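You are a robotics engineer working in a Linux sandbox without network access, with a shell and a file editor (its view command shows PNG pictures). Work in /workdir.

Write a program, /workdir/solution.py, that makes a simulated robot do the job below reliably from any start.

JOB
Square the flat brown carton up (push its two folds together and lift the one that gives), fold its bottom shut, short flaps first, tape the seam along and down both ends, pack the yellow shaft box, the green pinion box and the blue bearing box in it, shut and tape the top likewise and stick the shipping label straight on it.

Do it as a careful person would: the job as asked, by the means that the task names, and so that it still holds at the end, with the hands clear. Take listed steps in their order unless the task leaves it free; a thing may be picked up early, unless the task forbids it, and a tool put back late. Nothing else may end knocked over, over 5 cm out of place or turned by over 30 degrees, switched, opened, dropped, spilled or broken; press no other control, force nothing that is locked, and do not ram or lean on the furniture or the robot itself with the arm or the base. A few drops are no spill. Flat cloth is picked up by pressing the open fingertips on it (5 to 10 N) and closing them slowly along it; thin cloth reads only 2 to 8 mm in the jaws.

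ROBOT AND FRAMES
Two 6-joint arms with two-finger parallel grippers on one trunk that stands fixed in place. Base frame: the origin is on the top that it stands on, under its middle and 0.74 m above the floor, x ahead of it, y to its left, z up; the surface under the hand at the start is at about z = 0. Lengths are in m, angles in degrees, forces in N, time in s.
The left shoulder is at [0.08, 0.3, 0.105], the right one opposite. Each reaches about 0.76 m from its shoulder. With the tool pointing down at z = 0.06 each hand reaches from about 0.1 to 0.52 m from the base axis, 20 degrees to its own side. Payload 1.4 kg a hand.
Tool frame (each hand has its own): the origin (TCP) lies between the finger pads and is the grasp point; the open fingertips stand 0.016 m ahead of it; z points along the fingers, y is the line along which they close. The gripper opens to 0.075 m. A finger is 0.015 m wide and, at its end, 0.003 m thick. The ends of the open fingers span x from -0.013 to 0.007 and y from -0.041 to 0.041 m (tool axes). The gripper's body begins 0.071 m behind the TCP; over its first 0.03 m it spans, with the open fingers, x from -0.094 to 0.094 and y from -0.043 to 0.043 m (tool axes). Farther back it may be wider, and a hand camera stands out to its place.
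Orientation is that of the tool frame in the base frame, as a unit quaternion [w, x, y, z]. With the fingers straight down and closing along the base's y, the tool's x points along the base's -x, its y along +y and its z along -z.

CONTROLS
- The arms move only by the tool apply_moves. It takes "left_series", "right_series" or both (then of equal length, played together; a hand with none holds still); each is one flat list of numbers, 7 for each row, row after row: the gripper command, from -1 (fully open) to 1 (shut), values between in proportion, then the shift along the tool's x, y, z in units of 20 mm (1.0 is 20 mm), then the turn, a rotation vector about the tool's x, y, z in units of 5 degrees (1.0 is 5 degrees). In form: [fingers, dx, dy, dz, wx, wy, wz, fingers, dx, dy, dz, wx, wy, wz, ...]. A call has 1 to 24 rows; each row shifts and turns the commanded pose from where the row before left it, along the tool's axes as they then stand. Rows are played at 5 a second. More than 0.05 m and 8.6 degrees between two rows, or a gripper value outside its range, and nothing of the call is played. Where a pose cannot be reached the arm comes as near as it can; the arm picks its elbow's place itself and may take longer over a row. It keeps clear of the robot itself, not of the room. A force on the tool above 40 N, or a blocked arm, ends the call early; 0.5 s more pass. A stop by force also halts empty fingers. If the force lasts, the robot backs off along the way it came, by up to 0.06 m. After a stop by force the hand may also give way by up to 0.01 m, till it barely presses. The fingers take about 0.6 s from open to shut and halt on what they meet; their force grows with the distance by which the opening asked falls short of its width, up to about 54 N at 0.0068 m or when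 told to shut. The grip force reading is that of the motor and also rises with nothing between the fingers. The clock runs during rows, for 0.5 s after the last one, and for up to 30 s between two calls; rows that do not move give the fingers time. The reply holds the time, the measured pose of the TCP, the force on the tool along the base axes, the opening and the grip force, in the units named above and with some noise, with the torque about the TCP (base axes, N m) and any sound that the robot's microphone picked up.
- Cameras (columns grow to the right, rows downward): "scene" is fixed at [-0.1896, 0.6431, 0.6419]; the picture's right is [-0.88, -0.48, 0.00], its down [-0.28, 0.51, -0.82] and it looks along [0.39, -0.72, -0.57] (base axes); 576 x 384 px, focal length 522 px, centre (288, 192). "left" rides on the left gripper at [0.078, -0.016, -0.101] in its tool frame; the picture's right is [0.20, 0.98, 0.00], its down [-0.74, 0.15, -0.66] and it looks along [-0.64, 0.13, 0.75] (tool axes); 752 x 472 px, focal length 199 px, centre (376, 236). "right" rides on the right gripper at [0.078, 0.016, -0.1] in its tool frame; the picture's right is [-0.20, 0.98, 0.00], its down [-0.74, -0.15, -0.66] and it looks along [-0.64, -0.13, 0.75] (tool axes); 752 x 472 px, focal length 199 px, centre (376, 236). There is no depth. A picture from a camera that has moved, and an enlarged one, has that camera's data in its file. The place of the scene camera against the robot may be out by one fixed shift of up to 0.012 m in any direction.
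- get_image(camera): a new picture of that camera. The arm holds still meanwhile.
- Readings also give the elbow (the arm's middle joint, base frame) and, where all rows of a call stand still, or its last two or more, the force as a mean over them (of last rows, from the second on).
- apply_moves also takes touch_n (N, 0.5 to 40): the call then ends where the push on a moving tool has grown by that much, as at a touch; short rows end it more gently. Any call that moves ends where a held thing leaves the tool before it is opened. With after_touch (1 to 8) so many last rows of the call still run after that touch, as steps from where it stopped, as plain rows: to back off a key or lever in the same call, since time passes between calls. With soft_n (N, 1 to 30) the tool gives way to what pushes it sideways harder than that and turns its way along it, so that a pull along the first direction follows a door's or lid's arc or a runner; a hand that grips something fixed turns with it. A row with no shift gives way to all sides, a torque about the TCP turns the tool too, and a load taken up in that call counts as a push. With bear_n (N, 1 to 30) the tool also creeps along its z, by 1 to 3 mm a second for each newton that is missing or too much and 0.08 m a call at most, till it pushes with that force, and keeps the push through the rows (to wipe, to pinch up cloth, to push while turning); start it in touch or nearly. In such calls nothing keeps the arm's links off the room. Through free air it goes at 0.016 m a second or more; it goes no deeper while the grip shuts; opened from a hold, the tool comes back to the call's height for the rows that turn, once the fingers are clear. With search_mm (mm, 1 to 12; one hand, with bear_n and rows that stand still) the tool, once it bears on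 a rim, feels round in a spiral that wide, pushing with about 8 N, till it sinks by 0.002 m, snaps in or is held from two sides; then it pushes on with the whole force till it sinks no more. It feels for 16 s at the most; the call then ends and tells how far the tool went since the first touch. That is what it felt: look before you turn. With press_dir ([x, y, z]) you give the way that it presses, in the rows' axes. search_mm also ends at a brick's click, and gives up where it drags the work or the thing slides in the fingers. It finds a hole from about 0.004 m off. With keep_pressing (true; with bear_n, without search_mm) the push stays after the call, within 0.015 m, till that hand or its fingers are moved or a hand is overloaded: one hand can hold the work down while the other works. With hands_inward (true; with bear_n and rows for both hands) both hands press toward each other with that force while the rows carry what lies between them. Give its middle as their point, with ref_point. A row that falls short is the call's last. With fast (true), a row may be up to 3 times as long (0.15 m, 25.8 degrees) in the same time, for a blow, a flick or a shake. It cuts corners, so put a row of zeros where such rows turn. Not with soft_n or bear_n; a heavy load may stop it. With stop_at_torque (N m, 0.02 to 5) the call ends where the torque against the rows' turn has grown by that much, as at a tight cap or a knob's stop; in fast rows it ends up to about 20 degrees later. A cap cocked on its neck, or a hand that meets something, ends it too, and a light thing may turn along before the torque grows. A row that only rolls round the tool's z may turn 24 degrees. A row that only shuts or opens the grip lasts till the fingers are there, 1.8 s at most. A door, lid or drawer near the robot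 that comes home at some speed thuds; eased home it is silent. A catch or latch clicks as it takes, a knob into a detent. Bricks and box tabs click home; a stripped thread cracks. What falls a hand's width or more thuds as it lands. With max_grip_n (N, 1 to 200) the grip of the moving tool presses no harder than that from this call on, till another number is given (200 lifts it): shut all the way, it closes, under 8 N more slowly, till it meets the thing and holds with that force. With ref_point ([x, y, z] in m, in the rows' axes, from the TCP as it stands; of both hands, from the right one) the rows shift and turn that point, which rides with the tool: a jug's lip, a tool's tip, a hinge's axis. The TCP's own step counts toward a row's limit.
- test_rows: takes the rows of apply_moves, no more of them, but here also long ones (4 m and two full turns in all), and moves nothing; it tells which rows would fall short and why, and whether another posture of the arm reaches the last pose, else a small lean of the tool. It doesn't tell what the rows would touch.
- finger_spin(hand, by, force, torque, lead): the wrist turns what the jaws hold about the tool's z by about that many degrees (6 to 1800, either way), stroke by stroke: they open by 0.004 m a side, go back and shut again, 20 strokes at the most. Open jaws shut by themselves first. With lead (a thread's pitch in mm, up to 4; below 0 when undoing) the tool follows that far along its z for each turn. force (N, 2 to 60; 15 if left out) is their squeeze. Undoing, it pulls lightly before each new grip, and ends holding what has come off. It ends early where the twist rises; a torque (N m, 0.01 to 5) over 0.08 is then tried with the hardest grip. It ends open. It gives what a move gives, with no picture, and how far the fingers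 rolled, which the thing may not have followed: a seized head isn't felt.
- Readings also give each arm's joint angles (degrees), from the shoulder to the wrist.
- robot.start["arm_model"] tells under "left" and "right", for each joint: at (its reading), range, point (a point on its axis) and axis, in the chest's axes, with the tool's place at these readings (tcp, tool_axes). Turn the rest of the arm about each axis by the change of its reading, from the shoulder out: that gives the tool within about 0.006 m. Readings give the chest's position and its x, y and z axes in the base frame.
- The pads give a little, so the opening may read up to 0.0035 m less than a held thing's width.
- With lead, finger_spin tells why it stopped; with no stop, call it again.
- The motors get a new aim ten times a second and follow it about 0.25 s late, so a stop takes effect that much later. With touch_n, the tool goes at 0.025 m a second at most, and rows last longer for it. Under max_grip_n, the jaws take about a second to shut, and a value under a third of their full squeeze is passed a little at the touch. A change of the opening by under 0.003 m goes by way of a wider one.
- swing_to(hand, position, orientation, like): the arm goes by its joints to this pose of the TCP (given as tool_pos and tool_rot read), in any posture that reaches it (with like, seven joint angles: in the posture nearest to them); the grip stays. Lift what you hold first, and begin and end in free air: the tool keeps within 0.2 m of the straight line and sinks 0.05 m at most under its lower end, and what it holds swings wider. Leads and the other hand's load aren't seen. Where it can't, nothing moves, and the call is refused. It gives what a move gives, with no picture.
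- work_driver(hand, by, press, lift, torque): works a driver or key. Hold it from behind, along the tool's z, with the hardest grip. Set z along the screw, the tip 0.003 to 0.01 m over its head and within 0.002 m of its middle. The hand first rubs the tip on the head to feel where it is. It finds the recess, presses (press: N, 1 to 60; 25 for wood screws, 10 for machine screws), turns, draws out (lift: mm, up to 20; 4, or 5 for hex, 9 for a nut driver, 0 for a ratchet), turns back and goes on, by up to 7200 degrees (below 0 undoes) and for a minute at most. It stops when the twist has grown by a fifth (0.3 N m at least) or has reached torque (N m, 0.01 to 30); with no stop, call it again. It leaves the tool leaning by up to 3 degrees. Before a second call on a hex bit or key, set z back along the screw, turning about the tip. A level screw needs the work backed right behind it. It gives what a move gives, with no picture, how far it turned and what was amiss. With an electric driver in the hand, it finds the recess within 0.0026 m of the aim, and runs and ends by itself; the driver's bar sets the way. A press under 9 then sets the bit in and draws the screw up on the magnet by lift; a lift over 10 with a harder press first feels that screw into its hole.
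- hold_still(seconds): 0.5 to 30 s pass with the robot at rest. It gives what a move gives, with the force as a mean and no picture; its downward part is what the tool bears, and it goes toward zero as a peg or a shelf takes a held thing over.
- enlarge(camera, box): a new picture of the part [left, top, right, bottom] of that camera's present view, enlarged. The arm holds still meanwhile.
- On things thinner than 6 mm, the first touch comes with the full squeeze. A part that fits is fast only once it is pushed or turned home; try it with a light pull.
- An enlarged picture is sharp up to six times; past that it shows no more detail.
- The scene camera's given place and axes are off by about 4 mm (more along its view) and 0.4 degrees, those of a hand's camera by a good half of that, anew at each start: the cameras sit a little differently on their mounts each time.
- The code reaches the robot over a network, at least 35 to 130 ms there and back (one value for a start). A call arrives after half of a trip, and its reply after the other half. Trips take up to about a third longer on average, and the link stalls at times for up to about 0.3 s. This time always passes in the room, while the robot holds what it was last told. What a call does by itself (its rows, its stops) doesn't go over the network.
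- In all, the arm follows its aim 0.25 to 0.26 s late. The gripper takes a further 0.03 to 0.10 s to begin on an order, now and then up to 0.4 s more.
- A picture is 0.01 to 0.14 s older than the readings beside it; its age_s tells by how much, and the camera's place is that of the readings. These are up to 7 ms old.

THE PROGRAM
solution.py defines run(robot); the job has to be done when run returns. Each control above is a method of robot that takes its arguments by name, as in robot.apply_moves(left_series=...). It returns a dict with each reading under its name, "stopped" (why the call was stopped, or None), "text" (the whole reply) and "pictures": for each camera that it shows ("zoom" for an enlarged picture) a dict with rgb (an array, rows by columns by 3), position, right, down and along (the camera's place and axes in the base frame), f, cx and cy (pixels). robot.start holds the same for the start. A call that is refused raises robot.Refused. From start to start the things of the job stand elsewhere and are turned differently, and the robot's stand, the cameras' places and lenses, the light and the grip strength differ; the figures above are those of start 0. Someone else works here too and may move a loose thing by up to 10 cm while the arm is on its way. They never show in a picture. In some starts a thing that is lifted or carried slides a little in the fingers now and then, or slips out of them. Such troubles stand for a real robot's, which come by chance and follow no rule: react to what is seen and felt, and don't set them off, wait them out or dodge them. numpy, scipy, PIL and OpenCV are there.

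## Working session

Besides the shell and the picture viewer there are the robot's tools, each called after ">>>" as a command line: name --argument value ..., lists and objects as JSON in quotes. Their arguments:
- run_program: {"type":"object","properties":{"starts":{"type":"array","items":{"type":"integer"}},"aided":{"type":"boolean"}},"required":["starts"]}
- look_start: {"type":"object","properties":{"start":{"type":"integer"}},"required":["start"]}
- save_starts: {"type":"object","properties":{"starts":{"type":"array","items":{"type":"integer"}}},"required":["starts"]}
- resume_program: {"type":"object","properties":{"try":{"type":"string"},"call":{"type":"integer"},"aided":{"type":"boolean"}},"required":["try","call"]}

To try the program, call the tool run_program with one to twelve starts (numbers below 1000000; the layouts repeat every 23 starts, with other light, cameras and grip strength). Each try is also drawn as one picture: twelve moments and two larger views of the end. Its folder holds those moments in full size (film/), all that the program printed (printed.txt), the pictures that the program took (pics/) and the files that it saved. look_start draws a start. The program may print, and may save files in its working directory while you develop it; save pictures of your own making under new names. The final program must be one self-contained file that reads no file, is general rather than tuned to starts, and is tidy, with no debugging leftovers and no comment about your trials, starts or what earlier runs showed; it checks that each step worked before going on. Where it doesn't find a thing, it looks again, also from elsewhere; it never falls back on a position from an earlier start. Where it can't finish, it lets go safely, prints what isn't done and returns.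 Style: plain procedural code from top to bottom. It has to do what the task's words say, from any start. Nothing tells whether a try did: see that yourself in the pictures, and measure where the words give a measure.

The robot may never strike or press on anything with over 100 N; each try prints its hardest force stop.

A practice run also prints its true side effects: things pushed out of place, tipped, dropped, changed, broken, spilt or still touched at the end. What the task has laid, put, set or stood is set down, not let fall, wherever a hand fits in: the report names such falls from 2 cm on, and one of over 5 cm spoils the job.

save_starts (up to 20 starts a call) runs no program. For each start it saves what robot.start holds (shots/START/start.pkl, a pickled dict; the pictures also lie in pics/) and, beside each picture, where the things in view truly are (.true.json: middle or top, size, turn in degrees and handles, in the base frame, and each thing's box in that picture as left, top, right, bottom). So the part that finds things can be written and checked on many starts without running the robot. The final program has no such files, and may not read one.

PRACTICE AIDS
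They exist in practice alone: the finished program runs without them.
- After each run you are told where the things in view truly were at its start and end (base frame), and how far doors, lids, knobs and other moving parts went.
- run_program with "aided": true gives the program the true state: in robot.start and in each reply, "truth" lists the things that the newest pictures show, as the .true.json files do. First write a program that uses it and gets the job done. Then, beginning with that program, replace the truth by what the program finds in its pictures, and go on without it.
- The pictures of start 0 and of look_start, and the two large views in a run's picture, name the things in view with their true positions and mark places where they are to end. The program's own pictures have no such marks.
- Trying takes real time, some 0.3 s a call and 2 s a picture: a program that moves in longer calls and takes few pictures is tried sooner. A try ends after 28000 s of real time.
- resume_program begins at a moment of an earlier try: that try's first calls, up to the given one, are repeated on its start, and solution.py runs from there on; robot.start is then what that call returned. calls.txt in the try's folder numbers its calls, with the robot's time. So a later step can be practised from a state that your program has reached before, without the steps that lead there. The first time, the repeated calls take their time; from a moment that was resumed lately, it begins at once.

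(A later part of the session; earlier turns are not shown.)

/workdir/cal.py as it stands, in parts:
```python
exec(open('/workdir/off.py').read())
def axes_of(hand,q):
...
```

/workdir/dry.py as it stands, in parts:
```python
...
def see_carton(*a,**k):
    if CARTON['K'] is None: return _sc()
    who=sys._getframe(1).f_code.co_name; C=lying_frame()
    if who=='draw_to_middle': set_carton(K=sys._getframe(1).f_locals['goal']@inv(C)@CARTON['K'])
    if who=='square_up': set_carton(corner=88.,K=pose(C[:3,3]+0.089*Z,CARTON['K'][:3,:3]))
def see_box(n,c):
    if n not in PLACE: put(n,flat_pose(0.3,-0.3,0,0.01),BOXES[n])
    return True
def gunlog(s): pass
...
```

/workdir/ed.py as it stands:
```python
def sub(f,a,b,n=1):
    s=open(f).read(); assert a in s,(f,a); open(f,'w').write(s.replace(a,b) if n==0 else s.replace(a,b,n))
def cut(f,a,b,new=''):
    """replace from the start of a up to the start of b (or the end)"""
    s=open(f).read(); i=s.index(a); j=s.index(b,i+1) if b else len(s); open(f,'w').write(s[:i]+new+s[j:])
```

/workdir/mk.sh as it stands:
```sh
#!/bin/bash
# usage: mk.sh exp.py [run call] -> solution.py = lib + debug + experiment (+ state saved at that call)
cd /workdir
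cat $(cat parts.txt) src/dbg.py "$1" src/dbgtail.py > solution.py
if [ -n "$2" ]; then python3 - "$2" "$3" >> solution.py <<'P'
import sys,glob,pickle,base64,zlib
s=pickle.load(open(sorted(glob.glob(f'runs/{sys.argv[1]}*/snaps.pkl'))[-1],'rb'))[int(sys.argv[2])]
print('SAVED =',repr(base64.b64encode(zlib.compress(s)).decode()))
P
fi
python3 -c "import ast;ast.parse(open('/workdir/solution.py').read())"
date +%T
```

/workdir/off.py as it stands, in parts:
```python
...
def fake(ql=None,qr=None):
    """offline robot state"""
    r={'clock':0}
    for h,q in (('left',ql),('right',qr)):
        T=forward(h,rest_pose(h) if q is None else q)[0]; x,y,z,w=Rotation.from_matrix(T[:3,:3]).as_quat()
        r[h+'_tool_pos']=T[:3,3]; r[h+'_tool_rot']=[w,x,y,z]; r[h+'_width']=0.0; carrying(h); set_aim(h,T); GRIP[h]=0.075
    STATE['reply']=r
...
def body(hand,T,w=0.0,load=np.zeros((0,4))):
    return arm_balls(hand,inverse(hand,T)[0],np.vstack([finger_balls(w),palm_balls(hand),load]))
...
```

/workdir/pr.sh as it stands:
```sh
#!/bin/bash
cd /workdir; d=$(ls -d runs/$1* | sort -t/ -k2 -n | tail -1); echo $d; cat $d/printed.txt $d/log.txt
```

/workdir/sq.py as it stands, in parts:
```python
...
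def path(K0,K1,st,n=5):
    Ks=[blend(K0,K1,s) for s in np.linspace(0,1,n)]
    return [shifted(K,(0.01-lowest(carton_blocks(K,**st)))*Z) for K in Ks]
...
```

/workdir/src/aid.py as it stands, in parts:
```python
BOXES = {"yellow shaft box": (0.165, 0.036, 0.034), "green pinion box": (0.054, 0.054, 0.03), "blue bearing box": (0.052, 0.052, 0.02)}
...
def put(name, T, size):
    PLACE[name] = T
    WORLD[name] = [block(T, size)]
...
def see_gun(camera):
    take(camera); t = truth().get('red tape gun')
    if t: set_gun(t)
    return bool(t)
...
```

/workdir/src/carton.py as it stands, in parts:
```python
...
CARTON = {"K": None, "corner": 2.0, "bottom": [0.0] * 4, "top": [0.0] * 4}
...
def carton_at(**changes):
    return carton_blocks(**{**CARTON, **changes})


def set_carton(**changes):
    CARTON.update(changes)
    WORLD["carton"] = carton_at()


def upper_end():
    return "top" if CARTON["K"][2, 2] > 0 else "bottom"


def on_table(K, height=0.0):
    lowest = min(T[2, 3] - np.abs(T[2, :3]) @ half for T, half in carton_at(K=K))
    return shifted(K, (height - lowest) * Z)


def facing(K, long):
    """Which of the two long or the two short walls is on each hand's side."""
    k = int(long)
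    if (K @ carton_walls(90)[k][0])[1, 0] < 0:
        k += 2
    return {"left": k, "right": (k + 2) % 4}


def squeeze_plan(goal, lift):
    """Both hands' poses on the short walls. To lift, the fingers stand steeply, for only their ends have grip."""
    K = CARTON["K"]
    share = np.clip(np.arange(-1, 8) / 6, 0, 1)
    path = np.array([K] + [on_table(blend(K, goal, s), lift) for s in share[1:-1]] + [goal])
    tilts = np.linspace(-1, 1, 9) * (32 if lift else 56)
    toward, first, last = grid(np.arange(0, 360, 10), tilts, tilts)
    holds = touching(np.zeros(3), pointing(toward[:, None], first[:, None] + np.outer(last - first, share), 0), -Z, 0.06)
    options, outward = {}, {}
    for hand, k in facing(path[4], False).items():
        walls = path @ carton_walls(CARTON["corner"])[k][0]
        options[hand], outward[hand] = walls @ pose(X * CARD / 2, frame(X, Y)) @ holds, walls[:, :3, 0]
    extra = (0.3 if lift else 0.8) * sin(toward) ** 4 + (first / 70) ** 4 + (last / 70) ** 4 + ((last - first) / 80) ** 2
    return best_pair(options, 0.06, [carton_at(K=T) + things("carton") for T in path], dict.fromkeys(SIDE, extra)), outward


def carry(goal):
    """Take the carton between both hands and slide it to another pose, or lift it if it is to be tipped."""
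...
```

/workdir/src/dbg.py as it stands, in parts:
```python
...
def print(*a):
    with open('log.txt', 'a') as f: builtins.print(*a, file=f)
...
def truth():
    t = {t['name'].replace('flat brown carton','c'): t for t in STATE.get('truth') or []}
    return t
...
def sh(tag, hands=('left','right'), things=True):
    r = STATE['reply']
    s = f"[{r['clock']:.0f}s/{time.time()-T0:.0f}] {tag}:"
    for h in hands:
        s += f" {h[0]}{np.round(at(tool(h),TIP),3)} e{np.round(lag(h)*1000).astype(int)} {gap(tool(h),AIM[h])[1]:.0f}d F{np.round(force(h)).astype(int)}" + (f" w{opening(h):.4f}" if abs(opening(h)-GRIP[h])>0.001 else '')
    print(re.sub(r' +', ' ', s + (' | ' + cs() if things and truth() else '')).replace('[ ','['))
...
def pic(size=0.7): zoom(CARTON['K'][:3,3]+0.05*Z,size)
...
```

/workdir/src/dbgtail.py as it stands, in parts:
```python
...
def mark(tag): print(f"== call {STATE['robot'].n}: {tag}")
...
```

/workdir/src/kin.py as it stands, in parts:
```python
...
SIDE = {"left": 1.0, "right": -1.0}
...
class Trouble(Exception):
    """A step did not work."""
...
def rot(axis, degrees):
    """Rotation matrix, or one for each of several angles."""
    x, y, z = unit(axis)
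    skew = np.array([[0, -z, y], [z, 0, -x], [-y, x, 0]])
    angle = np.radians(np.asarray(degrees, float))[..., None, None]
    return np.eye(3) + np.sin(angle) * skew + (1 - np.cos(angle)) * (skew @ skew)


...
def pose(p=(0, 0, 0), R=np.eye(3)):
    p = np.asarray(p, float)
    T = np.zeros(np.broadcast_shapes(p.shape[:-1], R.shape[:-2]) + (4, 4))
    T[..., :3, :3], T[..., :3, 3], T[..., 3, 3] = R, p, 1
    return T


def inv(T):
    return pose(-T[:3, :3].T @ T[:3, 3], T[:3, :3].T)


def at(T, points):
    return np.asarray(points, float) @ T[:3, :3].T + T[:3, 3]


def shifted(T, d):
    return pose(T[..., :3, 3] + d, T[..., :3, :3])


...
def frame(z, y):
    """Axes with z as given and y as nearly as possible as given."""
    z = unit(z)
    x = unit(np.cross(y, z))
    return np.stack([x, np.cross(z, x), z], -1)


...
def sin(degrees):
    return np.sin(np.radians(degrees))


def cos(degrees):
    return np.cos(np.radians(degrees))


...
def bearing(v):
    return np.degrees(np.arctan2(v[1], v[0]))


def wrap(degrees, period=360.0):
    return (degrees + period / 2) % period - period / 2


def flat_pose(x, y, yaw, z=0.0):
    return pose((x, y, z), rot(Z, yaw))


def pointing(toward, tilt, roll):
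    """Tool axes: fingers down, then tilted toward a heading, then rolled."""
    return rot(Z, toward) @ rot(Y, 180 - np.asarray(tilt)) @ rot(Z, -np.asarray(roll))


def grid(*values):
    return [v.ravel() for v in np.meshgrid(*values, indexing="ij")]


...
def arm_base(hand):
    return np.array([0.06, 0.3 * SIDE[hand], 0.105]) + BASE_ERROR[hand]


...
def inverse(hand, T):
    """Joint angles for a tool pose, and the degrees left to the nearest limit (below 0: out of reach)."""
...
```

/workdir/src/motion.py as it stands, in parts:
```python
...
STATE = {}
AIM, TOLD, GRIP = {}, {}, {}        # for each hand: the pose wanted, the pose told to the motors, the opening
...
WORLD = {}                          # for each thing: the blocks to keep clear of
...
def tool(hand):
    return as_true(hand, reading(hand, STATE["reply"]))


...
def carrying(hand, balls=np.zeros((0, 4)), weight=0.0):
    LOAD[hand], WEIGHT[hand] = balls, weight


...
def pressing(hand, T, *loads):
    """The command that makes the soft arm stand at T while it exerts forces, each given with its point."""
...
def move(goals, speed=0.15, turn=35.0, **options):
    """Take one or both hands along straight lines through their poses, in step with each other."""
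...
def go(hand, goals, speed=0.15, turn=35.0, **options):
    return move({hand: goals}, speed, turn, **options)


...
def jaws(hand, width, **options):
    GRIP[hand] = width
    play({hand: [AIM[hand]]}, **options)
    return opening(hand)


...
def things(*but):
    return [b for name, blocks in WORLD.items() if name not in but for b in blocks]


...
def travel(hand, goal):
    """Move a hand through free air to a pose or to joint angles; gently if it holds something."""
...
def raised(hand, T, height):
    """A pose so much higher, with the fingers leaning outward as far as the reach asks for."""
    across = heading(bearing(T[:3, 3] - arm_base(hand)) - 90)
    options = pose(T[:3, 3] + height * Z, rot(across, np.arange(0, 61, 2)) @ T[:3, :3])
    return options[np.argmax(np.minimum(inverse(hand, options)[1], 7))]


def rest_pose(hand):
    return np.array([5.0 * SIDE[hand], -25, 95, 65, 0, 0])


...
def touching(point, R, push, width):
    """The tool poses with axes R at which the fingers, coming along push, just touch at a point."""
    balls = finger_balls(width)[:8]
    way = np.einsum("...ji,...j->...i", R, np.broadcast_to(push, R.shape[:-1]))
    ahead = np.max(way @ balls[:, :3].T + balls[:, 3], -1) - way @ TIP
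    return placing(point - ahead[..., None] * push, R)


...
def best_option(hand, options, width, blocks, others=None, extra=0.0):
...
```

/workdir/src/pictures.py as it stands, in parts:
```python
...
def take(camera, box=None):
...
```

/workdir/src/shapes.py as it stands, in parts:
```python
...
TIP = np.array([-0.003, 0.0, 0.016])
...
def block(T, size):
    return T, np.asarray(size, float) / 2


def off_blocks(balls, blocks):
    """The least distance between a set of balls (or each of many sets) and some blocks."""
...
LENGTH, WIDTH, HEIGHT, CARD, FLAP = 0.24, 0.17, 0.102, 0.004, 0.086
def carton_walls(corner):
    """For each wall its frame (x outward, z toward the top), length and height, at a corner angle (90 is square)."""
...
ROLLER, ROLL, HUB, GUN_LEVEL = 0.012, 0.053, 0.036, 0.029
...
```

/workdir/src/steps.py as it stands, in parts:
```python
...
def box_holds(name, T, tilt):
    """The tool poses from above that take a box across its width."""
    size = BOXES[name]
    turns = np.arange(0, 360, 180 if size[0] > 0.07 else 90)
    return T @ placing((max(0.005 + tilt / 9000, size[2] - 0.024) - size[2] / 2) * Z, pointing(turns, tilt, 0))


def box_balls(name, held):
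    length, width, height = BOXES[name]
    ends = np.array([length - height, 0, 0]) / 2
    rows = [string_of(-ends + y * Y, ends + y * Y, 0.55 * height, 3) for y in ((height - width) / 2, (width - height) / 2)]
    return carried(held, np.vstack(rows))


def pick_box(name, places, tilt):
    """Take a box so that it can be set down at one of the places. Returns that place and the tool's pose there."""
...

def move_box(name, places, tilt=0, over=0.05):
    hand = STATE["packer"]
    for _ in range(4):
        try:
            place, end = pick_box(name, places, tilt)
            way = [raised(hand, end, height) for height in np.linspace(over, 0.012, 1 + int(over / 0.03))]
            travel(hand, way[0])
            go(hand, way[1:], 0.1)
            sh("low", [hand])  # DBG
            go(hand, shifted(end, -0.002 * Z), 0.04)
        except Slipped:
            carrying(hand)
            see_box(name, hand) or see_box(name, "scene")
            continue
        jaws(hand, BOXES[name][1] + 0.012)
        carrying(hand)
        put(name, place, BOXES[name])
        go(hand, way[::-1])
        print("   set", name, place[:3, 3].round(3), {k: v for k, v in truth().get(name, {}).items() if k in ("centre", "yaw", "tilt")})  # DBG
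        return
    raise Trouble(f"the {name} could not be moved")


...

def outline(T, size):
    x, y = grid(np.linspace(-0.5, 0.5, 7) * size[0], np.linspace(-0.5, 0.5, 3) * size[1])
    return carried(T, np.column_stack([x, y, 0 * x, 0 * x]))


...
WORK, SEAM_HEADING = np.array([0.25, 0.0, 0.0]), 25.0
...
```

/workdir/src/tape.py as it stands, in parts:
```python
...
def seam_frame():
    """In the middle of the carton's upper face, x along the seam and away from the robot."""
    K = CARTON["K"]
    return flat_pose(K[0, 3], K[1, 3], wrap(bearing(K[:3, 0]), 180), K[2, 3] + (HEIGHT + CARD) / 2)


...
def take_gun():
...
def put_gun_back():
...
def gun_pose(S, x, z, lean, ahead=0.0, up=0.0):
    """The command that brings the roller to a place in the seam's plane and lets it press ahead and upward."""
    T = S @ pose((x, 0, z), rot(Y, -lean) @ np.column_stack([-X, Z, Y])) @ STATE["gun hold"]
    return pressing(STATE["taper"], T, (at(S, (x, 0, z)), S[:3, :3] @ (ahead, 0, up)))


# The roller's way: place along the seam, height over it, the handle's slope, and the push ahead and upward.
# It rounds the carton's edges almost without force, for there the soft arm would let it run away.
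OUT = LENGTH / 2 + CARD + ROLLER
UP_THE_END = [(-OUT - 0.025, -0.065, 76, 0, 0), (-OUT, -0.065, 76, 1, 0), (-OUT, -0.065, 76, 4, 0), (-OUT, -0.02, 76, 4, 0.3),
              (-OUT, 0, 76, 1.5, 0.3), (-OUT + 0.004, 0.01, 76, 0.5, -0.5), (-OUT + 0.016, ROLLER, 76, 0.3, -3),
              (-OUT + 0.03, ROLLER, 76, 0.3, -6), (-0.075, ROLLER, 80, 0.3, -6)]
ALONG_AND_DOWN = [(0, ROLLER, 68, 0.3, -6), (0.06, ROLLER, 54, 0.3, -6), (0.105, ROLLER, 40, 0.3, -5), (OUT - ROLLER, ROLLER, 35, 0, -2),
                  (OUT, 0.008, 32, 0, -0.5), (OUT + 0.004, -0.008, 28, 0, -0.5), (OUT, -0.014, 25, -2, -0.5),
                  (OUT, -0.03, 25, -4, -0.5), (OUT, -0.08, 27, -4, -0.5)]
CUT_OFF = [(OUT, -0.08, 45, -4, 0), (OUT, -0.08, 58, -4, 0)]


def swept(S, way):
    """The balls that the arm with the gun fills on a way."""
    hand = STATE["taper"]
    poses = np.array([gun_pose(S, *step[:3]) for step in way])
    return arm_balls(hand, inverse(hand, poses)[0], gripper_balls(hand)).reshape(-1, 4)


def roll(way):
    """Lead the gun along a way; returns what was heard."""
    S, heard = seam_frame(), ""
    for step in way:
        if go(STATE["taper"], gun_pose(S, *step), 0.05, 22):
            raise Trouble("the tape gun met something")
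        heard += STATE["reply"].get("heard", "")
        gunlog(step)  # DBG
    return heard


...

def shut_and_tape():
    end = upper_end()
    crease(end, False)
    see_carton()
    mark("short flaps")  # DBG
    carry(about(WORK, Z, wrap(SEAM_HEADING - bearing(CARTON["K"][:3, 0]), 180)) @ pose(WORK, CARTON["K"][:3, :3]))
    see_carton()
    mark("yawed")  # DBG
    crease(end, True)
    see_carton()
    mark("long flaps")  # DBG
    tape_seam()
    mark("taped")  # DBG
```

>>> resume_program --try "047_start5" --call 181 --aided true

```text
start 5: the program ran to its end; ended at 431 s after 54 calls; force stops 0; side effects: blue bearing box was let fall 3 cm into its place; picture: runs/048_start5/film.png
truly, at the start (base frame, m): flat brown carton middle [0.316, 0.24, 0.002], turned 101.0 degrees; yellow shaft box middle [0.191, 0.015, 0.017], turned -5.0 degrees; flat brown carton inside top [0.359, 0.249, 0.089], turned 101.0 degrees; green pinion box middle [0.181, -0.083, 0.015], turned -57.0 degrees; blue bearing box middle [0.326, -0.017, 0.01], turned 109.0 degrees; shipping label middle [0.085, 0.606, 0.075], turned 89.0 degrees; flat brown carton front bottom flap middle [0.408, 0.258, 0.002], turned to 0.0 degrees (shut 90.0, open 0.0); flat brown carton left bottom flap middle [0.411, 0.223, 0.009], turned to 0.0 degrees (shut 90.0, open 0.0); flat brown carton left wall middle [0.322, 0.206, 0.009], turned to 2.0 degrees (shut 90.0, open 0.0); flat brown carton back bottom flap middle [0.374, 0.425, 0.012], turned to 0.0 degrees (shut 90.0, open 0.0); flat brown carton back wall middle [0.282, 0.407, 0.012], turned to 178.0 degrees (shut 90.0, open 0.0); flat brown carton front top flap middle [0.224, 0.222, 0.002], turned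 to 0.0 degrees (shut 90.0, open 0.0); flat brown carton left top flap middle [0.234, 0.188, 0.009], turned to 0.0 degrees (shut 90.0, open 0.0); flat brown carton back top flap middle [0.19, 0.388, 0.012], turned to 0.0 degrees (shut 90.0, open 0.0); red tape gun middle [0.264, 0.67, 0.029], turned -90.0 degrees
truly, at the end (base frame, m): flat brown carton middle [0.153, 0.027, 0.052], turned 76.0 degrees; yellow shaft box middle [0.208, 0.036, 0.024], turned -105.0 degrees; shipping label middle [0.085, 0.606, 0.075], turned 89.0 degrees; flat brown carton left top flap middle [0.218, -0.071, 0.108], turned to 77.6 degrees (shut 90.0, open 0.0); flat brown carton right top flap middle [0.257, 0.084, 0.109], turned to 77.4 degrees (shut 90.0, open 0.0); flat brown carton left wall middle [0.208, -0.112, 0.052], turned to 89.3 degrees (shut 90.0, open 0.0); flat brown carton right wall middle [0.267, 0.125, 0.052], turned to 89.3 degrees (shut 90.0, open 0.0); flat brown carton front top flap middle [0.152, 0.027, 0.146], turned to -1.4 degrees (shut 90.0, open 0.0); flat brown carton back top flap middle [0.322, -0.013, 0.146], turned to -1.1 degrees (shut 90.0, open 0.0); flat brown carton right bottom flap middle [0.256, 0.083, 0.006], turned to 89.8 degrees (shut 90.0, open 0.0); flat brown carton back wall middle [0.322, -0.013, 0.052], turned to 90.7 degrees (shut 90.0, open 0.0); flat brown carton front bottom flap middle [0.194, 0.016, 0.002], turned to 90.1 degrees (shut 90.0, open 0.0); leaflet middle [-0.141, 0.305, 0.133], turned 99.0 degrees
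truly, parts that move: flat brown carton front bottom flap turns from 90 (shut) to 0 (open) degrees: 0 at the start, 0 to 90.2 on the way, 90.1 at the end; flat brown carton left bottom flap turns from 90 (shut) to 0 (open) degrees: 0 at the start, 0 to 90 on the way, 89.8 at the end; flat brown carton left wall turns from 90 (shut) to 0 (open) degrees: 2 at the start, 2 to 89.3 on the way, 89.3 at the end; flat brown carton back bottom flap turns from 90 (shut) to 0 (open) degrees: 0 at the start, 0 to 90.1 on the way, 90 at the end; flat brown carton back wall turns from 90 (shut) to 0 (open) degrees: 178 at the start, 90.7 to 178 on the way, 90.7 at the end; flat brown carton front top flap turns from 90 (shut) to 0 (open) degrees: 0 at the start, -3.5 to 1.2 on the way, -1.4 at the end; flat brown carton left top flap turns from 90 (shut) to 0 (open) degrees: 0 at the start, 0 to 131.6 on the way, 77.6 at the end; flat brown carton back top flap turns from 90 (shut) to 0 (open) degrees: 0 at the start, -1.2 to 0.1 on the way, -1.1 at the end
```

```bash
cd /workdir && ./pr.sh | cut -c1-230
```

```text
runs/048_start5
   pair 1114 1924 cost 0.53 0.51 room 0.248
[325s/45] squeeze: l[0.256 0.117 0.14 ] e[8 2 2] 2d F[3 13 -1] r[0.253 -0.131 0.134] e[7 -9 -3] 2d F[-2 -7 0] | K[0.253 -0.006 0.137] yaw90 up-z~0 c89 b[90,90,90,90] t[-0,1,1,2?]
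[329s/51] half: l[0.261 0.12 0.179] e[8 4 -1] 2d F[0 9 -2] r[0.248 -0.127 0.164] e[6 -7 -12] 3d F[-3 -11 -3] | K[0.251 -0.001 0.173] yaw88 up-y~45 c89 b[90,90,90,90] t[-0,1,1,2?]
[332s/58] carried: l[0.268 0.124 0.093] e[8 7 1] 3d F[4 13 -2] r[0.238 -0.124 0.085] e[-2 -5 -8] 2d F[-3 -9 2] | K[0.25 0.002 0.093] yaw85 up-y~2 c89 b[90,90,90,90] t[-0,1,1,2?]
[334s/61] lying: | K[0.247 0.001 0.089] yaw85 up-y~0 c89 b[90,90,90,90] t[-0,1,1,2?]
== call 187: lying
   pair 224 2645 cost 1.09 2.01 room 0.248
   TEXT 339 the right forearm leant on something, up to 16 N
   settle right 0.007 4.2
   TEXT 340 the right forearm leant on something, up to 16 N
   TEXT 341 left hand out of reach, approached as far as the arm can: row 1 (row 1: the arm can't take that pose from this posture; short by 0.008 m and 0.0 degrees) / right hand out of reach, approached as far as the arm can: row
[341s/75] squeeze: l[0.259 0.15 0.089] e[0 0 0] 0d F[2 1 -1] r[0.233 -0.15 0.091] e[0 0 0] 0d F[1 1 4] | K[0.247 0.001 0.089] yaw85 up-y~0 c89 b[90,90,90,90] t[-0,1,1,2?]
[344s/82] half: l[0.275 0.126 0.118] e[11 9 -8] 5d F[2 12 -1] r[0.222 -0.117 0.104] e[-4 0 -13] 3d F[0 -11 -2] | K[0.242 0.007 0.101] yaw80 up-y~43 c89 b[90,90,90,90] t[-0,1,1,2?]
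[348s/90] carried: l[0.286 0.123 0.053] e[7 10 -6] 3d F[2 10 1] r[0.213 -0.119 0.058] e[-9 -4 -2] 4d F[-6 -16 21] w0.0589 | K[0.236 0.006 0.056] yaw76 up+z~1 c89 b[90,90,90,90] t[-0,1,1,2?]
[349s/93] upright: | K[0.235 0.007 0.053] yaw77 up+z~0 c89 b[90,90,90,90] t[0,1,1,2?]
== call 194: upright
   pick yellow shaft box 6.05
   settle right 0.013 3.5
   settle right 0.004 4.5
[370s/136] low: r[0.198 0.024 0.034] e[3 5 1] 1d F[0 -1 0] w0.0348 | K[0.235 0.007 0.053] yaw77 up+z~0 c89 b[90,90,90,90] t[-1,1,1,2?]
   TEXT 370 the right forearm leant on something, up to 7 N
   TEXT 372 the right forearm leant on something, up to 7 N
   TEXT 374 the right forearm leant on something, up to 5 N
   set yellow shaft box [0.197 0.019 0.028] {'centre': [0.206, 0.035, 0.024], 'yaw': -104.0, 'tilt': 0}
   pick green pinion box 0.25
[389s/176] low: r[0.282 0.041 0.033] e[0 -1 2] 1d F[0 0 1] w0.0525 | K[0.235 0.007 0.053] yaw77 up+z~0 c89 b[90,90,90,90] t[-1,1,1,0]
   set green pinion box [0.281 0.043 0.026] {'centre': [0.286, 0.039, 0.022], 'yaw': -13.0, 'tilt': 0}
   pick blue bearing box 4.46
[408s/217] low: r[0.283 -0.018 0.048] e[13 2 21] 5d F[-1 0 6] w0.0516 | K[0.237 0.007 0.053] yaw76 up+z~0 c89 b[90,90,90,90] t[-1,-2,1,-1]
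   set blue bearing box [ 0.27  -0.02   0.021] {'centre': [0.291, -0.02, 0.016], 'yaw': 165.0, 'tilt': 4}
== call 226: packed
   pair 377 287 cost 0.24 0.15 room 0.035
[429s/262] creased: l[0.252 0.069 0.059] e[6 -25 20] 7d F[-1 -4 4] r[0.224 -0.052 0.058] e[18 32 23] 9d F[1 4 4] | K[0.237 0.007 0.052] yaw76 up+z~0 c89 b[90,90,90,90] t[131,-1,132,-1?]
[431s/267] free: l[0.255 0.075 0.149] e[0 -2 -3] 0d F[0 -1 -1] r[0.22 -0.063 0.148] e[1 1 -4] 1d F[-1 1 -1] | K[0.237 0.007 0.052] yaw76 up+z~0 c89 b[90,90,90,90?] t[77,-1,78,-1]
== call 234: short flaps
   pair 2825 1468 cost 0.80 28.44 room 0.231
  File "solution.py", line 1256, in run
    carry(pose(WORK,rot(Z,25))); see_carton(); mark("yawed")
  File "solution.py", line 740, in carry
    tracks, outward = squeeze_plan(goal, lift)
  File "solution.py", line 733, in squeeze_plan
    return best_pair(options, 0.06, [carton_at(K=T) + things("carton") for T in path], dict.fromkeys(SIDE, extra)), outward
  File "solution.py", line 650, in best_pair
    raise Trouble("the hands have no room")
<run_path>.Trouble: the hands have no room

== call 235: end
```

```bash
cd /workdir && python3 - <<'E'
from ed import *
sub('src/carton.py','(32 if lift else 56)','(32 if lift else 72)')
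sub('src/carton.py','''    options, outward = {}, {}
    for hand, k in facing(path[4], False).items():
        walls = path @ carton_walls(CARTON["corner"])[k][0]
        options[hand], outward[hand] = walls @ pose(X * CARD / 2, frame(X, Y)) @ holds, walls[:, :3, 0]
    extra = (0.3 if lift else 0.8) * sin(toward) ** 4 + (first / 70) ** 4 + (last / 70) ** 4 + ((last - first) / 80) ** 2
''','''    room = np.array([0, 0.07, 0.036]) - 0.03 * np.abs(np.column_stack([0 * toward, cos(toward), sin(toward)]))
    high_up = np.clip(sum(T[2, :3] * max(0, 0.12 - T[2, 3]) for T in (K, goal)), -room, room)
    options, outward = {}, {}
    for hand, k in facing(path[4], False).items():
        wall = carton_walls(CARTON["corner"])[k][0]
        spots = pose(X * CARD / 2 + high_up @ wall[:3, :3] * (0, 1, 1), frame(X, Y))
        options[hand], outward[hand] = path @ wall @ spots[:, None] @ holds, (path @ wall)[:, :3, 0]
    extra = (0.3 if lift else 0.8) * sin(toward) ** 4 + (first / 90) ** 4 + (last / 90) ** 4 + ((last - first) / 80) ** 2
''')
cut('src/steps.py','def move_box','def outline','''def move_box(name, places, tilt=0, over=0.05, slide=np.zeros(3)):
    """Carry a box to one of the places; it comes straight down from a height and then slides the last bit."""
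    hand = STATE["packer"]
    for _ in range(4):
        try:
            place, end = pick_box(name, places, tilt)
            way = [raised(hand, shifted(end, -slide), height) for height in np.linspace(over, 0.012, 1 + int(over / 0.03))]
            travel(hand, way[0])
            go(hand, way[1:], 0.1)
            sh("low", [hand])  # DBG
            go(hand, shifted(end, -0.002 * Z), 0.04)
        except Slipped:
            carrying(hand)
            see_box(name, hand) or see_box(name, "scene")
            continue
        jaws(hand, BOXES[name][1] + 0.012)
        carrying(hand)
        put(name, place, BOXES[name])
        go(hand, way[::-1])
        print("   set", name, place[:3, 3].round(3), {k: v for k, v in truth().get(name, {}).items() if k in ("centre", "yaw", "tilt")})  # DBG
        return
    raise Trouble(f"the {name} could not be moved")


# For each box: its place along and across the carton, the fingers' tilt, and how far it slides along the floor.
PACKING = ((0.018, 0.04, 13, 0.0), (0.087, -0.036, 34, 0.03), (0.02, -0.036, 13, 0.0))


def pack():
    """The long box goes along one wall and the two small ones along the other; the hand leans off the wall."""
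    side = SIDE[STATE["taper"]]
    for name, (x, y, tilt, slide) in zip(BOXES, PACKING):
        K = CARTON["K"]
        away = bearing(K[:3, 3] - arm_base(STATE["packer"]))
        floor = flat_pose(K[0, 3], K[1, 3], away + wrap(bearing(K[:3, 0]) - away, 180), 2 * CARD + 0.003)
        place = floor @ pose((x, side * y, BOXES[name][2] / 2), rot(X, 200 * side * y))
        move_box(name, place @ pose(R=rot(Z, np.arange(0, 360, 180 if BOXES[name][0] > 0.07 else 90))), tilt, 0.21, slide * floor[:3, 0])
        see_carton()


''')
E
cat > /tmp/a.py <<'E'
exec(open('/workdir/off.py').read())
fake(); STATE['taper']='left'; STATE['packer']='right'
WORLD['behind']=[block(pose((-0.3,0,0.13)),(0.42,2,0.27))]
for n,p in zip(BOXES,((.26,-.37),(.3,-.3),(.2,-.3))): put(n,flat_pose(*p,0,BOXES[n][2]/2),BOXES[n])
def tryc(a,b,top=[0]*4):
    CARTON.update(corner=90.,bottom=[90]*4,top=top); CARTON['K']=pose(WORK,rot(Z,a[0])@rot(X,a[1])); set_carton(K=on_table(CARTON['K']))
    goal=on_table(pose(WORK,rot(Z,b[0])@rot(X,b[1])))
    print(a,b,end='')
    try: squeeze_plan(goal,0.015*(a[1]!=b[1]))
    except Trouble as e: pass
for a,b in [((25,180),(90,180)),((25,180),(80,180)),((90,90),(90,180)),((90,180),(85,-90)),((80,180),(80,-90)),((85,-90),(75,0)),((90,-90),(90,0)),((80,-90),(80,0)),((75,-90),(70,0)),((90,90),(90,0))]: tryc(a,b)
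for a,b in [((90,0),(25,0)),((72,0),(25,0)),((72,0),(30,0))]: tryc(a,b,[77,0,77,0])
for yaw in (60,70,80,90):
    CARTON.update(top=[0]*4); set_carton(K=flat_pose(0.25,0,yaw,0.053)); floor=flat_pose(0.25,0,yaw,0.011); o=[]
    for name,(x,y,tilt,slide) in zip(BOXES,PACKING):
        place = floor @ pose((x, y, BOXES[name][2] / 2), rot(X, 200 * y)); end=box_holds(name,place,tilt)[0]
        r=[]
        for T in [end]+[raised('right',shifted(end,-slide*floor[:3,0]),h) for h in (0.012,0.05,0.09,0.13,0.17,0.21)]:
            r.append(round(1000*float(off_blocks(body('right',T,BOXES[name][1]+0.012,box_balls(name,inv(end)@place)),[b for i,b in enumerate(WORLD['carton']) if i//4!=1]))))
        o.append((r,round(float(inverse('right',end)[1]))))
    print(yaw,o)
E
python3 /tmp/a.py
```

```text
(25, 180) (90, 180)   pair 1121 10 cost 0.89 0.48 room 0.221
(25, 180) (80, 180)   pair 1122 10 cost 0.77 0.48 room 0.221
(90, 90) (90, 180)   pair 1761 1275 cost 0.46 0.46 room 0.248
(90, 180) (85, -90)   pair 1023 1923 cost 0.92 0.55 room 0.248
(80, 180) (80, -90)   pair 880 263 cost 0.81 28.55 room 0.252
(85, -90) (75, 0)   pair 224 2573 cost 0.62 1.39 room 0.248
(90, -90) (90, 0)   pair 386 2654 cost 0.61 0.62 room 0.248
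(80, -90) (80, 0)   pair 233 276 cost 0.44 2.00 room 0.249
(75, -90) (70, 0)   pair 161 1134 cost 0.62 28.49 room 0.255
(90, 90) (90, 0)   pair 2644 617 cost 1.42 2.87 room 0.248
(90, 0) (25, 0)   pair 2734 1459 cost 0.66 0.70 room 0.214
(72, 0) (25, 0)   pair 2734 1459 cost 0.66 0.67 room 0.214
(72, 0) (30, 0)   pair 2734 1459 cost 0.49 0.67 room 0.214
60 [([6, 6, 6, 6, 11, 18, 38], 42), ([-6, -1, -1, -1, 5, 12, 43], 66), ([1, 1, 1, 1, 7, 13, 42], 43)]
70 [([6, 6, 6, 6, 11, 18, 37], 40), ([-6, -1, -1, -1, 5, 12, 43], 66), ([1, 1, 1, 1, 7, 13, 43], 44)]
80 [([6, 6, 6, 6, 11, 18, 38], 39), ([-6, -1, -1, -1, 5, 12, 43], 67), ([1, 1, 1, 1, 7, 13, 43], 44)]
90 [([6, 6, 6, 6, 11, 18, 38], 36), ([-6, -1, -1, -1, 5, 12, 43], 67), ([1, 1, 1, 1, 7, 13, 43], 44)]
```

```bash
cd /workdir && python3 - <<'E'
from ed import *
sub('src/steps.py','PACKING = ((0.018, 0.04, 13, 0.0), (0.087, -0.036, 34, 0.03), (0.02, -0.036, 13, 0.0))','PACKING = ((0.018, 0.046, 13, 0.0), (0.085, -0.03, 34, 0.03), (0.018, -0.03, 13, 0.0))')
sub('src/steps.py','rot(X, 200 * side * y)','rot(X, 10 * side * np.sign(y))')
sub('src/steps.py','2 * CARD + 0.003)','2 * CARD + 0.004)')
sub('src/steps.py','BOXES[name][1] + 0.012)','BOXES[name][1] + 0.01)')
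cut('src/tape.py',"# The roller's way",'def swept','''# The roller's way: place along the seam, height over it, the handle's slope, and the push ahead and upward.
# It rounds the carton's edges with little force, for there the soft arm lets it run away.
OUT = LENGTH / 2 + CARD + ROLLER
ONTO_THE_END = [(-OUT - 0.025, -0.058, 76, 0, 0), (-OUT, -0.058, 76, 1, 0), (-OUT, -0.058, 76, 5.5, 0)]
UP_THE_END = [(-OUT, -0.014, 76, 5.5, 0.5), (-OUT, 0, 76, 3.5, 0.5), (-OUT, 0.016, 76, 3.5, 0.3)]
OVER_THE_EDGE = [(-OUT + 0.028, ROLLER, 76, 0, -1), (-OUT + 0.028, ROLLER, 76, 0.3, -6), (-0.07, ROLLER, 78, 0.5, -6.5)]
ALONG_THE_SEAM = [(0, ROLLER, 68, 0.5, -6.5), (0.06, ROLLER, 54, 0.5, -6.5), (0.108, ROLLER, 40, 0.3, -6)]
DOWN_THE_END = [(OUT - ROLLER, ROLLER, 35, 0, -2.5), (OUT + 0.008, 0.004, 32, 0, -1), (OUT + 0.006, -0.018, 28, 0, -0.5),
                (OUT, -0.018, 25, -5.5, -0.5), (OUT, -0.05, 25, -5.5, -0.5), (OUT, -0.08, 27, -5.5, -0.5)]
CUT_OFF = [(OUT, -0.08, slope, -4, 0) for slope in (45, 53, 60, 66)]


''')
cut('src/tape.py','def roll(','def shut_and_tape','''def roll(way, hold):
    """Lead the gun along a way while the other hand keeps pressing; returns what was heard."""
    S, heard = seam_frame(), ""
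    for step in way:
        for _ in range(2):
            stopped = move({STATE["taper"]: gun_pose(S, *step), STATE["packer"]: hold}, 0.05, 22)
            heard += STATE["reply"].get("heard", "")
            gunlog(step)  # DBG
            if not stopped:
                break
    return heard


def roller():
    return (inv(seam_frame()) @ tool(STATE["taper"]) @ inv(STATE["gun hold"]))[:3, 3]


def hold_down(spots, towards, width, push, way):
    """Press the free hand's open fingers on the carton, where the gun will pass them by.

    Returns the pose that presses, the one that touches, and one above that."""
    hand, S = STATE["packer"], seam_frame()
    k, toward, tilt = grid(range(len(spots)), towards, np.arange(10, 61, 5))
    options = S @ touching(np.array(spots)[k], pointing(toward, tilt, 0), -Z, width)
    above = 0.03 if CARTON[upper_end()][1] > 80 else 0.065
    blocks = [carton_at(**{upper_end(): [90] * 4}) + things("carton")] * 2
    high, low = best_option(hand, np.stack([shifted(options, above * Z), options], 1), width, blocks,
                            [swept(S, way) + (0, 0, 0, 0.015)] * 2, tilt / 150)
    GRIP[hand] = width
    travel(hand, high)
    pressed = pressing(hand, low, (at(low, TIP), -push * Z))
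    go(hand, [low, pressed], 0.06)
    set_carton(**{upper_end(): [90] * 4})
    sh("hold", [hand])  # DBG
    return [pressed, low, shifted(low, 0.03 * Z)]


def tape_seam():
    taper, holder = STATE["taper"], STATE["packer"]
    travel(holder, rest_pose(holder))
    for _ in range(4):
        try:
            take_gun()
            travel(taper, gun_pose(seam_frame(), -OUT - 0.04, 0, 76))
            break
        except Slipped:
            carrying(taper)
            see_gun(taper) or see_gun("scene")
    mark("gun ready")  # DBG
    lay_tape()
    travel(holder, rest_pose(holder))
    see_carton()
    put_gun_back()


def lay_tape():
    holder = STATE["packer"]
    hold = hold_down([(0.088, 0, 0)], np.arange(-35, 36, 5), 0.075, 14, ONTO_THE_END + UP_THE_END + OVER_THE_EDGE)
    see_carton()
    roll(ONTO_THE_END, hold[0])
    roll(UP_THE_END, hold[0])
    if roller()[0] < -OUT + 0.012:
        raise Trouble("the roller did not get over the edge")
    roll(OVER_THE_EDGE, hold[0])
    go(holder, hold[1:], 0.08)
    see_carton()
    hold = hold_down([(x, -0.063, 0) for x in (-0.03, 0, 0.03)], np.arange(70, 111, 10), 0.06, 14, OVER_THE_EDGE + ALONG_THE_SEAM + DOWN_THE_END)
    roll(ALONG_THE_SEAM + DOWN_THE_END, hold[0])
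    for step in CUT_OFF:
        if "snap" in roll([step], hold[0]):
            break
    roll([(OUT + 0.05, -0.06, step[2], 0, 0), (OUT + 0.05, 0.03, 58, 0, 0)], hold[0])
    go(holder, hold[1:], 0.08)


''')
E
cat > exp/e24.py <<'E'
def run(robot):
    WORLD['behind']=[block(pose((-0.3,0,0.13)),(0.42,2,0.27))]
    carry(pose(WORK,rot(Z,90)@rot(X,-90))); see_carton(); sh('lying',[]); mark('lying')
    carry(pose(WORK,rot(Z,90))); see_carton(); sh('upright',[]); mark('upright')
    travel('left',rest_pose('left')); pack(); mark('packed'); take('right'); pic()
    shut_and_tape(); pic()
E
./mk.sh exp/e24.py 047 181; python3 dry.py 5 | grep -v "^\["
```

```text
01:40:56
   pair 1104 1914 cost 0.77 0.85 room 0.248
== call 187: lying
   pair 386 2807 cost 0.71 1.02 room 0.248
== call 193: upright
   pick yellow shaft box 0.55
   set yellow shaft box [0.204 0.018 0.029] {'centre': [0.191, 0.015, 0.017], 'yaw': -5.0, 'tilt': 0}
   pick green pinion box 0.63
   set green pinion box [0.28  0.085 0.027] {'centre': [0.181, -0.083, 0.015], 'yaw': -57.0, 'tilt': 0}
   pick blue bearing box 0.7
   set blue bearing box [0.28  0.018 0.022] {'centre': [0.326, -0.017, 0.01], 'yaw': 109.0, 'tilt': 0}
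== call 221: packed
   pair 332 242 cost 0.17 0.20 room 0.033
== call 228: short flaps
   pair 2815 1468 cost 0.62 0.61 room 0.215
== call 234: yawed
   pair 302 222 cost 0.10 0.14 room 0.033
== call 239: long flaps
   settle left 0.012 1.4
   settle left 0.011 6.4
== call 249: gun ready
   option right 162 cost 1.19 margin 57 room 0.001
   option right 130 cost 0.48 margin 32 room 0.022
   settle left 0.020 8.4
   settle left 0.021 3.1
== call 287: taped
== call 288: end
5 clock 227 calls 104 cpu 5
```

>>> resume_program --try "047_start5" --call 181 --aided true

```text
start 5: the program ran to its end; ended at 466 s after 68 calls; force stops 7, the hardest at 47 N; side effects: spares bearing on the floor; spares pinion on the floor; spares pinion was dropped, not set down; picture: runs/049_start5/film.png
truly, at the start (base frame, m): flat brown carton middle [0.316, 0.24, 0.002], turned 101.0 degrees; yellow shaft box middle [0.191, 0.015, 0.017], turned -5.0 degrees; flat brown carton inside top [0.359, 0.249, 0.089], turned 101.0 degrees; green pinion box middle [0.181, -0.083, 0.015], turned -57.0 degrees; blue bearing box middle [0.326, -0.017, 0.01], turned 109.0 degrees; shipping label middle [0.085, 0.606, 0.075], turned 89.0 degrees; flat brown carton front bottom flap middle [0.408, 0.258, 0.002], turned to 0.0 degrees (shut 90.0, open 0.0); flat brown carton left bottom flap middle [0.411, 0.223, 0.009], turned to 0.0 degrees (shut 90.0, open 0.0); flat brown carton left wall middle [0.322, 0.206, 0.009], turned to 2.0 degrees (shut 90.0, open 0.0); flat brown carton back bottom flap middle [0.374, 0.425, 0.012], turned to 0.0 degrees (shut 90.0, open 0.0); flat brown carton back wall middle [0.282, 0.407, 0.012], turned to 178.0 degrees (shut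 90.0, open 0.0); flat brown carton front top flap middle [0.224, 0.222, 0.002], turned to 0.0 degrees (shut 90.0, open 0.0); flat brown carton left top flap middle [0.234, 0.188, 0.009], turned to 0.0 degrees (shut 90.0, open 0.0); flat brown carton back top flap middle [0.19, 0.388, 0.012], turned to 0.0 degrees (shut 90.0, open 0.0); red tape gun middle [0.264, 0.67, 0.029], turned -90.0 degrees
truly, at the end (base frame, m): flat brown carton middle [0.29, -0.068, 0.002], turned 31.0 degrees; yellow shaft box middle [0.315, -0.074, 0.194], turned -134.0 degrees; flat brown carton inside top [0.313, -0.106, 0.089], turned 31.0 degrees; green pinion box middle [0.754, 0.686, -0.713], turned 134.0 degrees; blue bearing box middle [0.431, 0.415, -0.714], turned -75.0 degrees; shipping label middle [0.085, 0.606, 0.075], turned 89.0 degrees; flat brown carton right top flap middle [0.348, 0.071, 0.089], turned to 6.2 degrees (shut 90.0, open 0.0); flat brown carton left top flap middle [0.143, -0.051, 0.089], turned to 1.4 degrees (shut 90.0, open 0.0); flat brown carton right wall middle [0.398, -0.004, 0.089], turned to 87.7 degrees (shut 90.0, open 0.0); flat brown carton left wall middle [0.189, -0.129, 0.089], turned to 87.7 degrees (shut 90.0, open 0.0); flat brown carton right bottom flap middle [0.385, -0.066, 0.09], turned to 89.7 degrees (shut 90.0, open 0.0); flat brown carton back top flap middle [0.248, 0.016, 0.176], turned to -0.4 degrees (shut 90.0, open 0.0); flat brown carton back wall middle [0.296, -0.065, 0.175], turned to 92.3 degrees (shut 90.0, open 0.0); flat brown carton left bottom flap middle [0.25, -0.147, 0.087], turned to 89.7 degrees (shut 90.0, open 0.0); flat brown carton back bottom flap middle [0.322, -0.108, 0.132], turned to 89.5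 degrees (shut 90.0, open 0.0); flat brown carton front top flap middle [0.242, 0.013, 0.002], turned to 0.9 degrees (shut 90.0, open 0.0)
truly, parts that move: flat brown carton front bottom flap turns from 90 (shut) to 0 (open) degrees: 0 at the start, 0 to 90.2 on the way, 90 at the end; flat brown carton left bottom flap turns from 90 (shut) to 0 (open) degrees: 0 at the start, 0 to 89.9 on the way, 89.7 at the end; flat brown carton left wall turns from 90 (shut) to 0 (open) degrees: 2 at the start, 2 to 89.3 on the way, 87.7 at the end; flat brown carton back bottom flap turns from 90 (shut) to 0 (open) degrees: 0 at the start, 0 to 90 on the way, 89.5 at the end; flat brown carton back wall turns from 90 (shut) to 0 (open) degrees: 178 at the start, 90.7 to 178 on the way, 92.3 at the end; flat brown carton front top flap turns from 90 (shut) to 0 (open) degrees: 0 at the start, 0 to 1.3 on the way, 0.9 at the end; flat brown carton left top flap turns from 90 (shut) to 0 (open) degrees: 0 at the start, 0 to 6 on the way, 1.4 at the end; flat brown carton back top flap turns from 90 (shut) to 0 (open) degrees: 0 at the start, -1.1 to 9.1 on the way, -0.4 at the end
```

```bash
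cd /workdir && ./pr.sh | sed 's/ b\[[^]]*\]//' | cut -c1-200
```

```text
runs/049_start5
   pair 1104 1914 cost 0.77 0.85 room 0.248
   TEXT 326 right hand out of reach, approached as far as the arm can: row 3 (row 3: the arm can't take that pose from this posture; short by 0.006 m and 0.0 degrees)
[326s/16] squeeze: l[0.223 0.118 0.139] e[0 0 0] 0d F[0 2 1] r[0.219 -0.136 0.131] e[0 0 0] 0d F[1 -1 -1] | K[0.251 -0.005 0.137] yaw89 up-z~0 c89 t[-0,1,1,0]
[330s/24] half: l[0.231 0.123 0.193] e[5 5 -3] 1d F[-2 6 -3] r[0.229 -0.123 0.201] e[4 -4 5] 2d F[-2 -10 -1] | K[0.247 -0.001 0.173] yaw90 up-z~45 c89 t[-0,1,1,0]
[333s/32] carried: l[0.252 0.125 0.12 ] e[4 6 0] 1d F[0 13 -1] r[0.253 -0.121 0.124] e[5 -3 3] 2d F[0 -12 1] | K[0.245 0.001 0.095] yaw91 up-y~1 c89 t[-0,1,1,0]
[335s/35] lying: | K[0.242 0.002 0.089] yaw90 up-y~0 c89 t[-0,1,1,0]
== call 187: lying
   pair 467 2807 cost 0.75 1.01 room 0.248
   TEXT 340 the right forearm leant on something, up to 9 N
   settle right 0.005 2.4
   TEXT 341 right hand out of reach, approached as far as the arm can: row 1 (row 1: the arm would meet the robot's body; short by 0.005 m and 2.0 degrees) / the right forearm leant on something, up t
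   TEXT 342 right hand out of reach, approached as far as the arm can: row 1 (row 1: joint 5 at its end (1 is at the shoulder); short by 0.005 m and 0.0 degrees) / the right forearm leant on something
[342s/47] squeeze: l[0.23 0.148 0.118] e[0 0 0] 0d F[2 1 2] r[0.217 -0.145 0.121] e[0 0 0] 0d F[1 -2 -2] | K[0.242 0.002 0.089] yaw90 up-y~0 c89 t[-0,1,1,0]
   TEXT 343 right hand out of reach, approached as far as the arm can: row 1 (row 1: joint 5 at its end (1 is at the shoulder); short by 0.008 m and 0.0 degrees)
[343s/49] half: l[0.227 0.139 0.124] e[0 0 0] 0d F[-2 -1 0] r[0.217 -0.142 0.123] e[0 0 0] 0d F[2 -1 -2] | K[0.242 0.002 0.089] yaw90 up-y~0 c89 t[-0,1,1,0]
[348s/59] carried: l[0.292 0.124 0.099] e[8 7 29] 6d F[-1 16 11] r[0.288 -0.123 0.113] e[7 -7 28] 6d F[-2 -18 11] | K[0.295 0.001 0.089] yaw89 up-y~0 c89 t[-0,1,1,0]
[350s/62] upright: | K[0.293 0. 0.089] yaw90 up-y~0 c89 t[-0,1,1,0]
== call 194: upright
   pick yellow shaft box 18.68
   stop: stopped in row 12 (right hand): the force on the tool passed its limit at 42 N (the readings are from after the stop); the commanded pose is now the measured one
[368s/100] low: r[0.246 0.029 0.188] e[0 0 0] 0d F[-2 0 -1] w0.0351 | K[0.294 0.001 0.089] yaw90 up-y~0 c89 t[-0,1?,1,0]
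   stop: stopped in row 17 (right hand): the arm was blocked (hand on something outside); the commanded pose is now the measured one
   stop: stopped in row 7 (right hand): the force on the tool passed its limit at 47 N (the readings are from after the stop); the commanded pose is now the measured one
   set yellow shaft box [0.247 0.018 0.029] {'centre': [0.265, 0.062, 0.194], 'yaw': -90.0, 'tilt': 0}
   pick green pinion box 11.69
   settle right 0.007 2.7
   pick green pinion box 11.71
   stop: stopped in row 14 (right hand): the force on the tool passed its limit at 41 N (the readings are from after the stop); the commanded pose is now the measured one
[392s/156] low: r[0.374 0.098 0.199] e[0 0 0] 0d F[-1 -2 3] w0.0525 | K[0.313 0.038 0.089] yaw88 up-y~1 c88 t[-0,1,1,9]
   stop: stopped in row 22 (right hand): the arm was blocked (hand on something outside); the commanded pose is now the measured one
   TEXT 399 right hand out of reach, approached as far as the arm can: row 1 (row 1: the arm can't take that pose from this posture; short by 0.0 m and 3.0 degrees) / heard: thud, thud
   set green pinion box [0.344 0.118 0.027] {'centre': [0.754, 0.686, -0.713], 'yaw': 134.0, 'tilt': 90}
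   pick blue bearing box 25.63
   settle right 0.023 1.7
   TEXT 407 right hand out of reach, approached as far as the arm can: row 3 (row 3: the arm would meet the robot's body; short by 0.007 m and 0.0 degrees)
   pick blue bearing box 25.63
   stop: stopped in row 14 (right hand): the force on the tool passed its limit at 46 N (the readings are from after the stop); the commanded pose is now the measured one
[425s/225] low: r[0.393 0.035 0.183] e[0 0 0] 0d F[-2 -2 -2] w0.0516 | K[0.302 0.032 0.089] yaw75 up-y~0 c88 t[-0,1,1,1]
   stop: stopped in row 22 (right hand): the force on the tool passed its limit at 40 N (the readings are from after the stop); the commanded pose is now the measured one
   set blue bearing box [0.322 0.045 0.022] {'centre': [0.38, 0.044, 0.01], 'yaw': -13.0, 'tilt': 0}
== call 234: packed
   pair 317 381 cost 2.10 3.32 room 0.015
   settle right 0.015 2.5
   stop: stopped in row 8 (right hand): the force on the tool passed its limit at 44 N (the readings are from after the stop); the commanded pose is now the measured one
[448s/277] creased: l[0.163 0.241 0.104] e[1 -6 -1] 2d F[-1 1 4] r[0.107 -0.073 0.088] e[1 5 2] 1d F[0 -3 1] | K[0.255 0.055 0.089] yaw85 up-y~0 c88 t[1,1?,3,2]
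   stop: stopped in row 6 (right hand): the force on the tool passed its limit at 45 N (the readings are from after the stop); the commanded pose is now the measured one
[449s/281] free: l[0.175 0.26 0.116] e[0 0 0] 0d F[0 1 2] r[0.14 -0.089 0.086] e[0 0 0] 0d F[-1 -1 1] | K[0.303 0.063 0.089] yaw89 up-y~0 c88 t[1,1?,2,3]
== call 242: short flaps
   pair 304 505 cost 0.47 0.88 room 0.233
   settle left 0.024 4.9
   settle right 0.012 2.9
[459s/300] squeeze: l[0.304 0.19 0.137] e[7 9 1] 3d F[-1 6 1] r[0.307 -0.062 0.14 ] e[4 -18 -13] 5d F[-2 -10 1] | K[0.344 0.058 0.089] yaw76 up-y~0 c88 t[18,1?,1,-1]
   TEXT 462 heard: thud
[462s/306] half: l[0.344 0.137 0.139] e[11 8 0] 3d F[0 3 1] r[0.219 -0.072 0.142] e[-10 -13 -18] 6d F[-2 -6 1] | K[0.332 -0.001 0.089] yaw55 up-y~0 c88 t[12,1?,2,-1]
[464s/312] carried: l[0.364 0.056 0.14 ] e[15 8 2] 3d F[4 3 -1] r[0.146 -0.051 0.143] e[-16 -9 -17] 5d F[-5 -3 0] | K[0.293 -0.066 0.089] yaw31 up-y~0 c88 t[8,1?,6,-0]
== call 249: yawed
   pair 254 39 cost 1.31 4.97 room -0.001
  File "solution.py", line 1172, in shut_and_tape
    crease(end, True)
  File "solution.py", line 781, in crease
    tracks, outward = fold_plan(end, long, angles, 0.072)
  File "solution.py", line 775, in fold_plan
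    return best_pair(options, 0.0, [b + things("carton") for b in blocks], {hand: extra for hand in SIDE}), outward
  File "solution.py", line 650, in best_pair
    raise Trouble("the hands have no room")
<run_path>.Trouble: the hands have no room

== call 249: end
```

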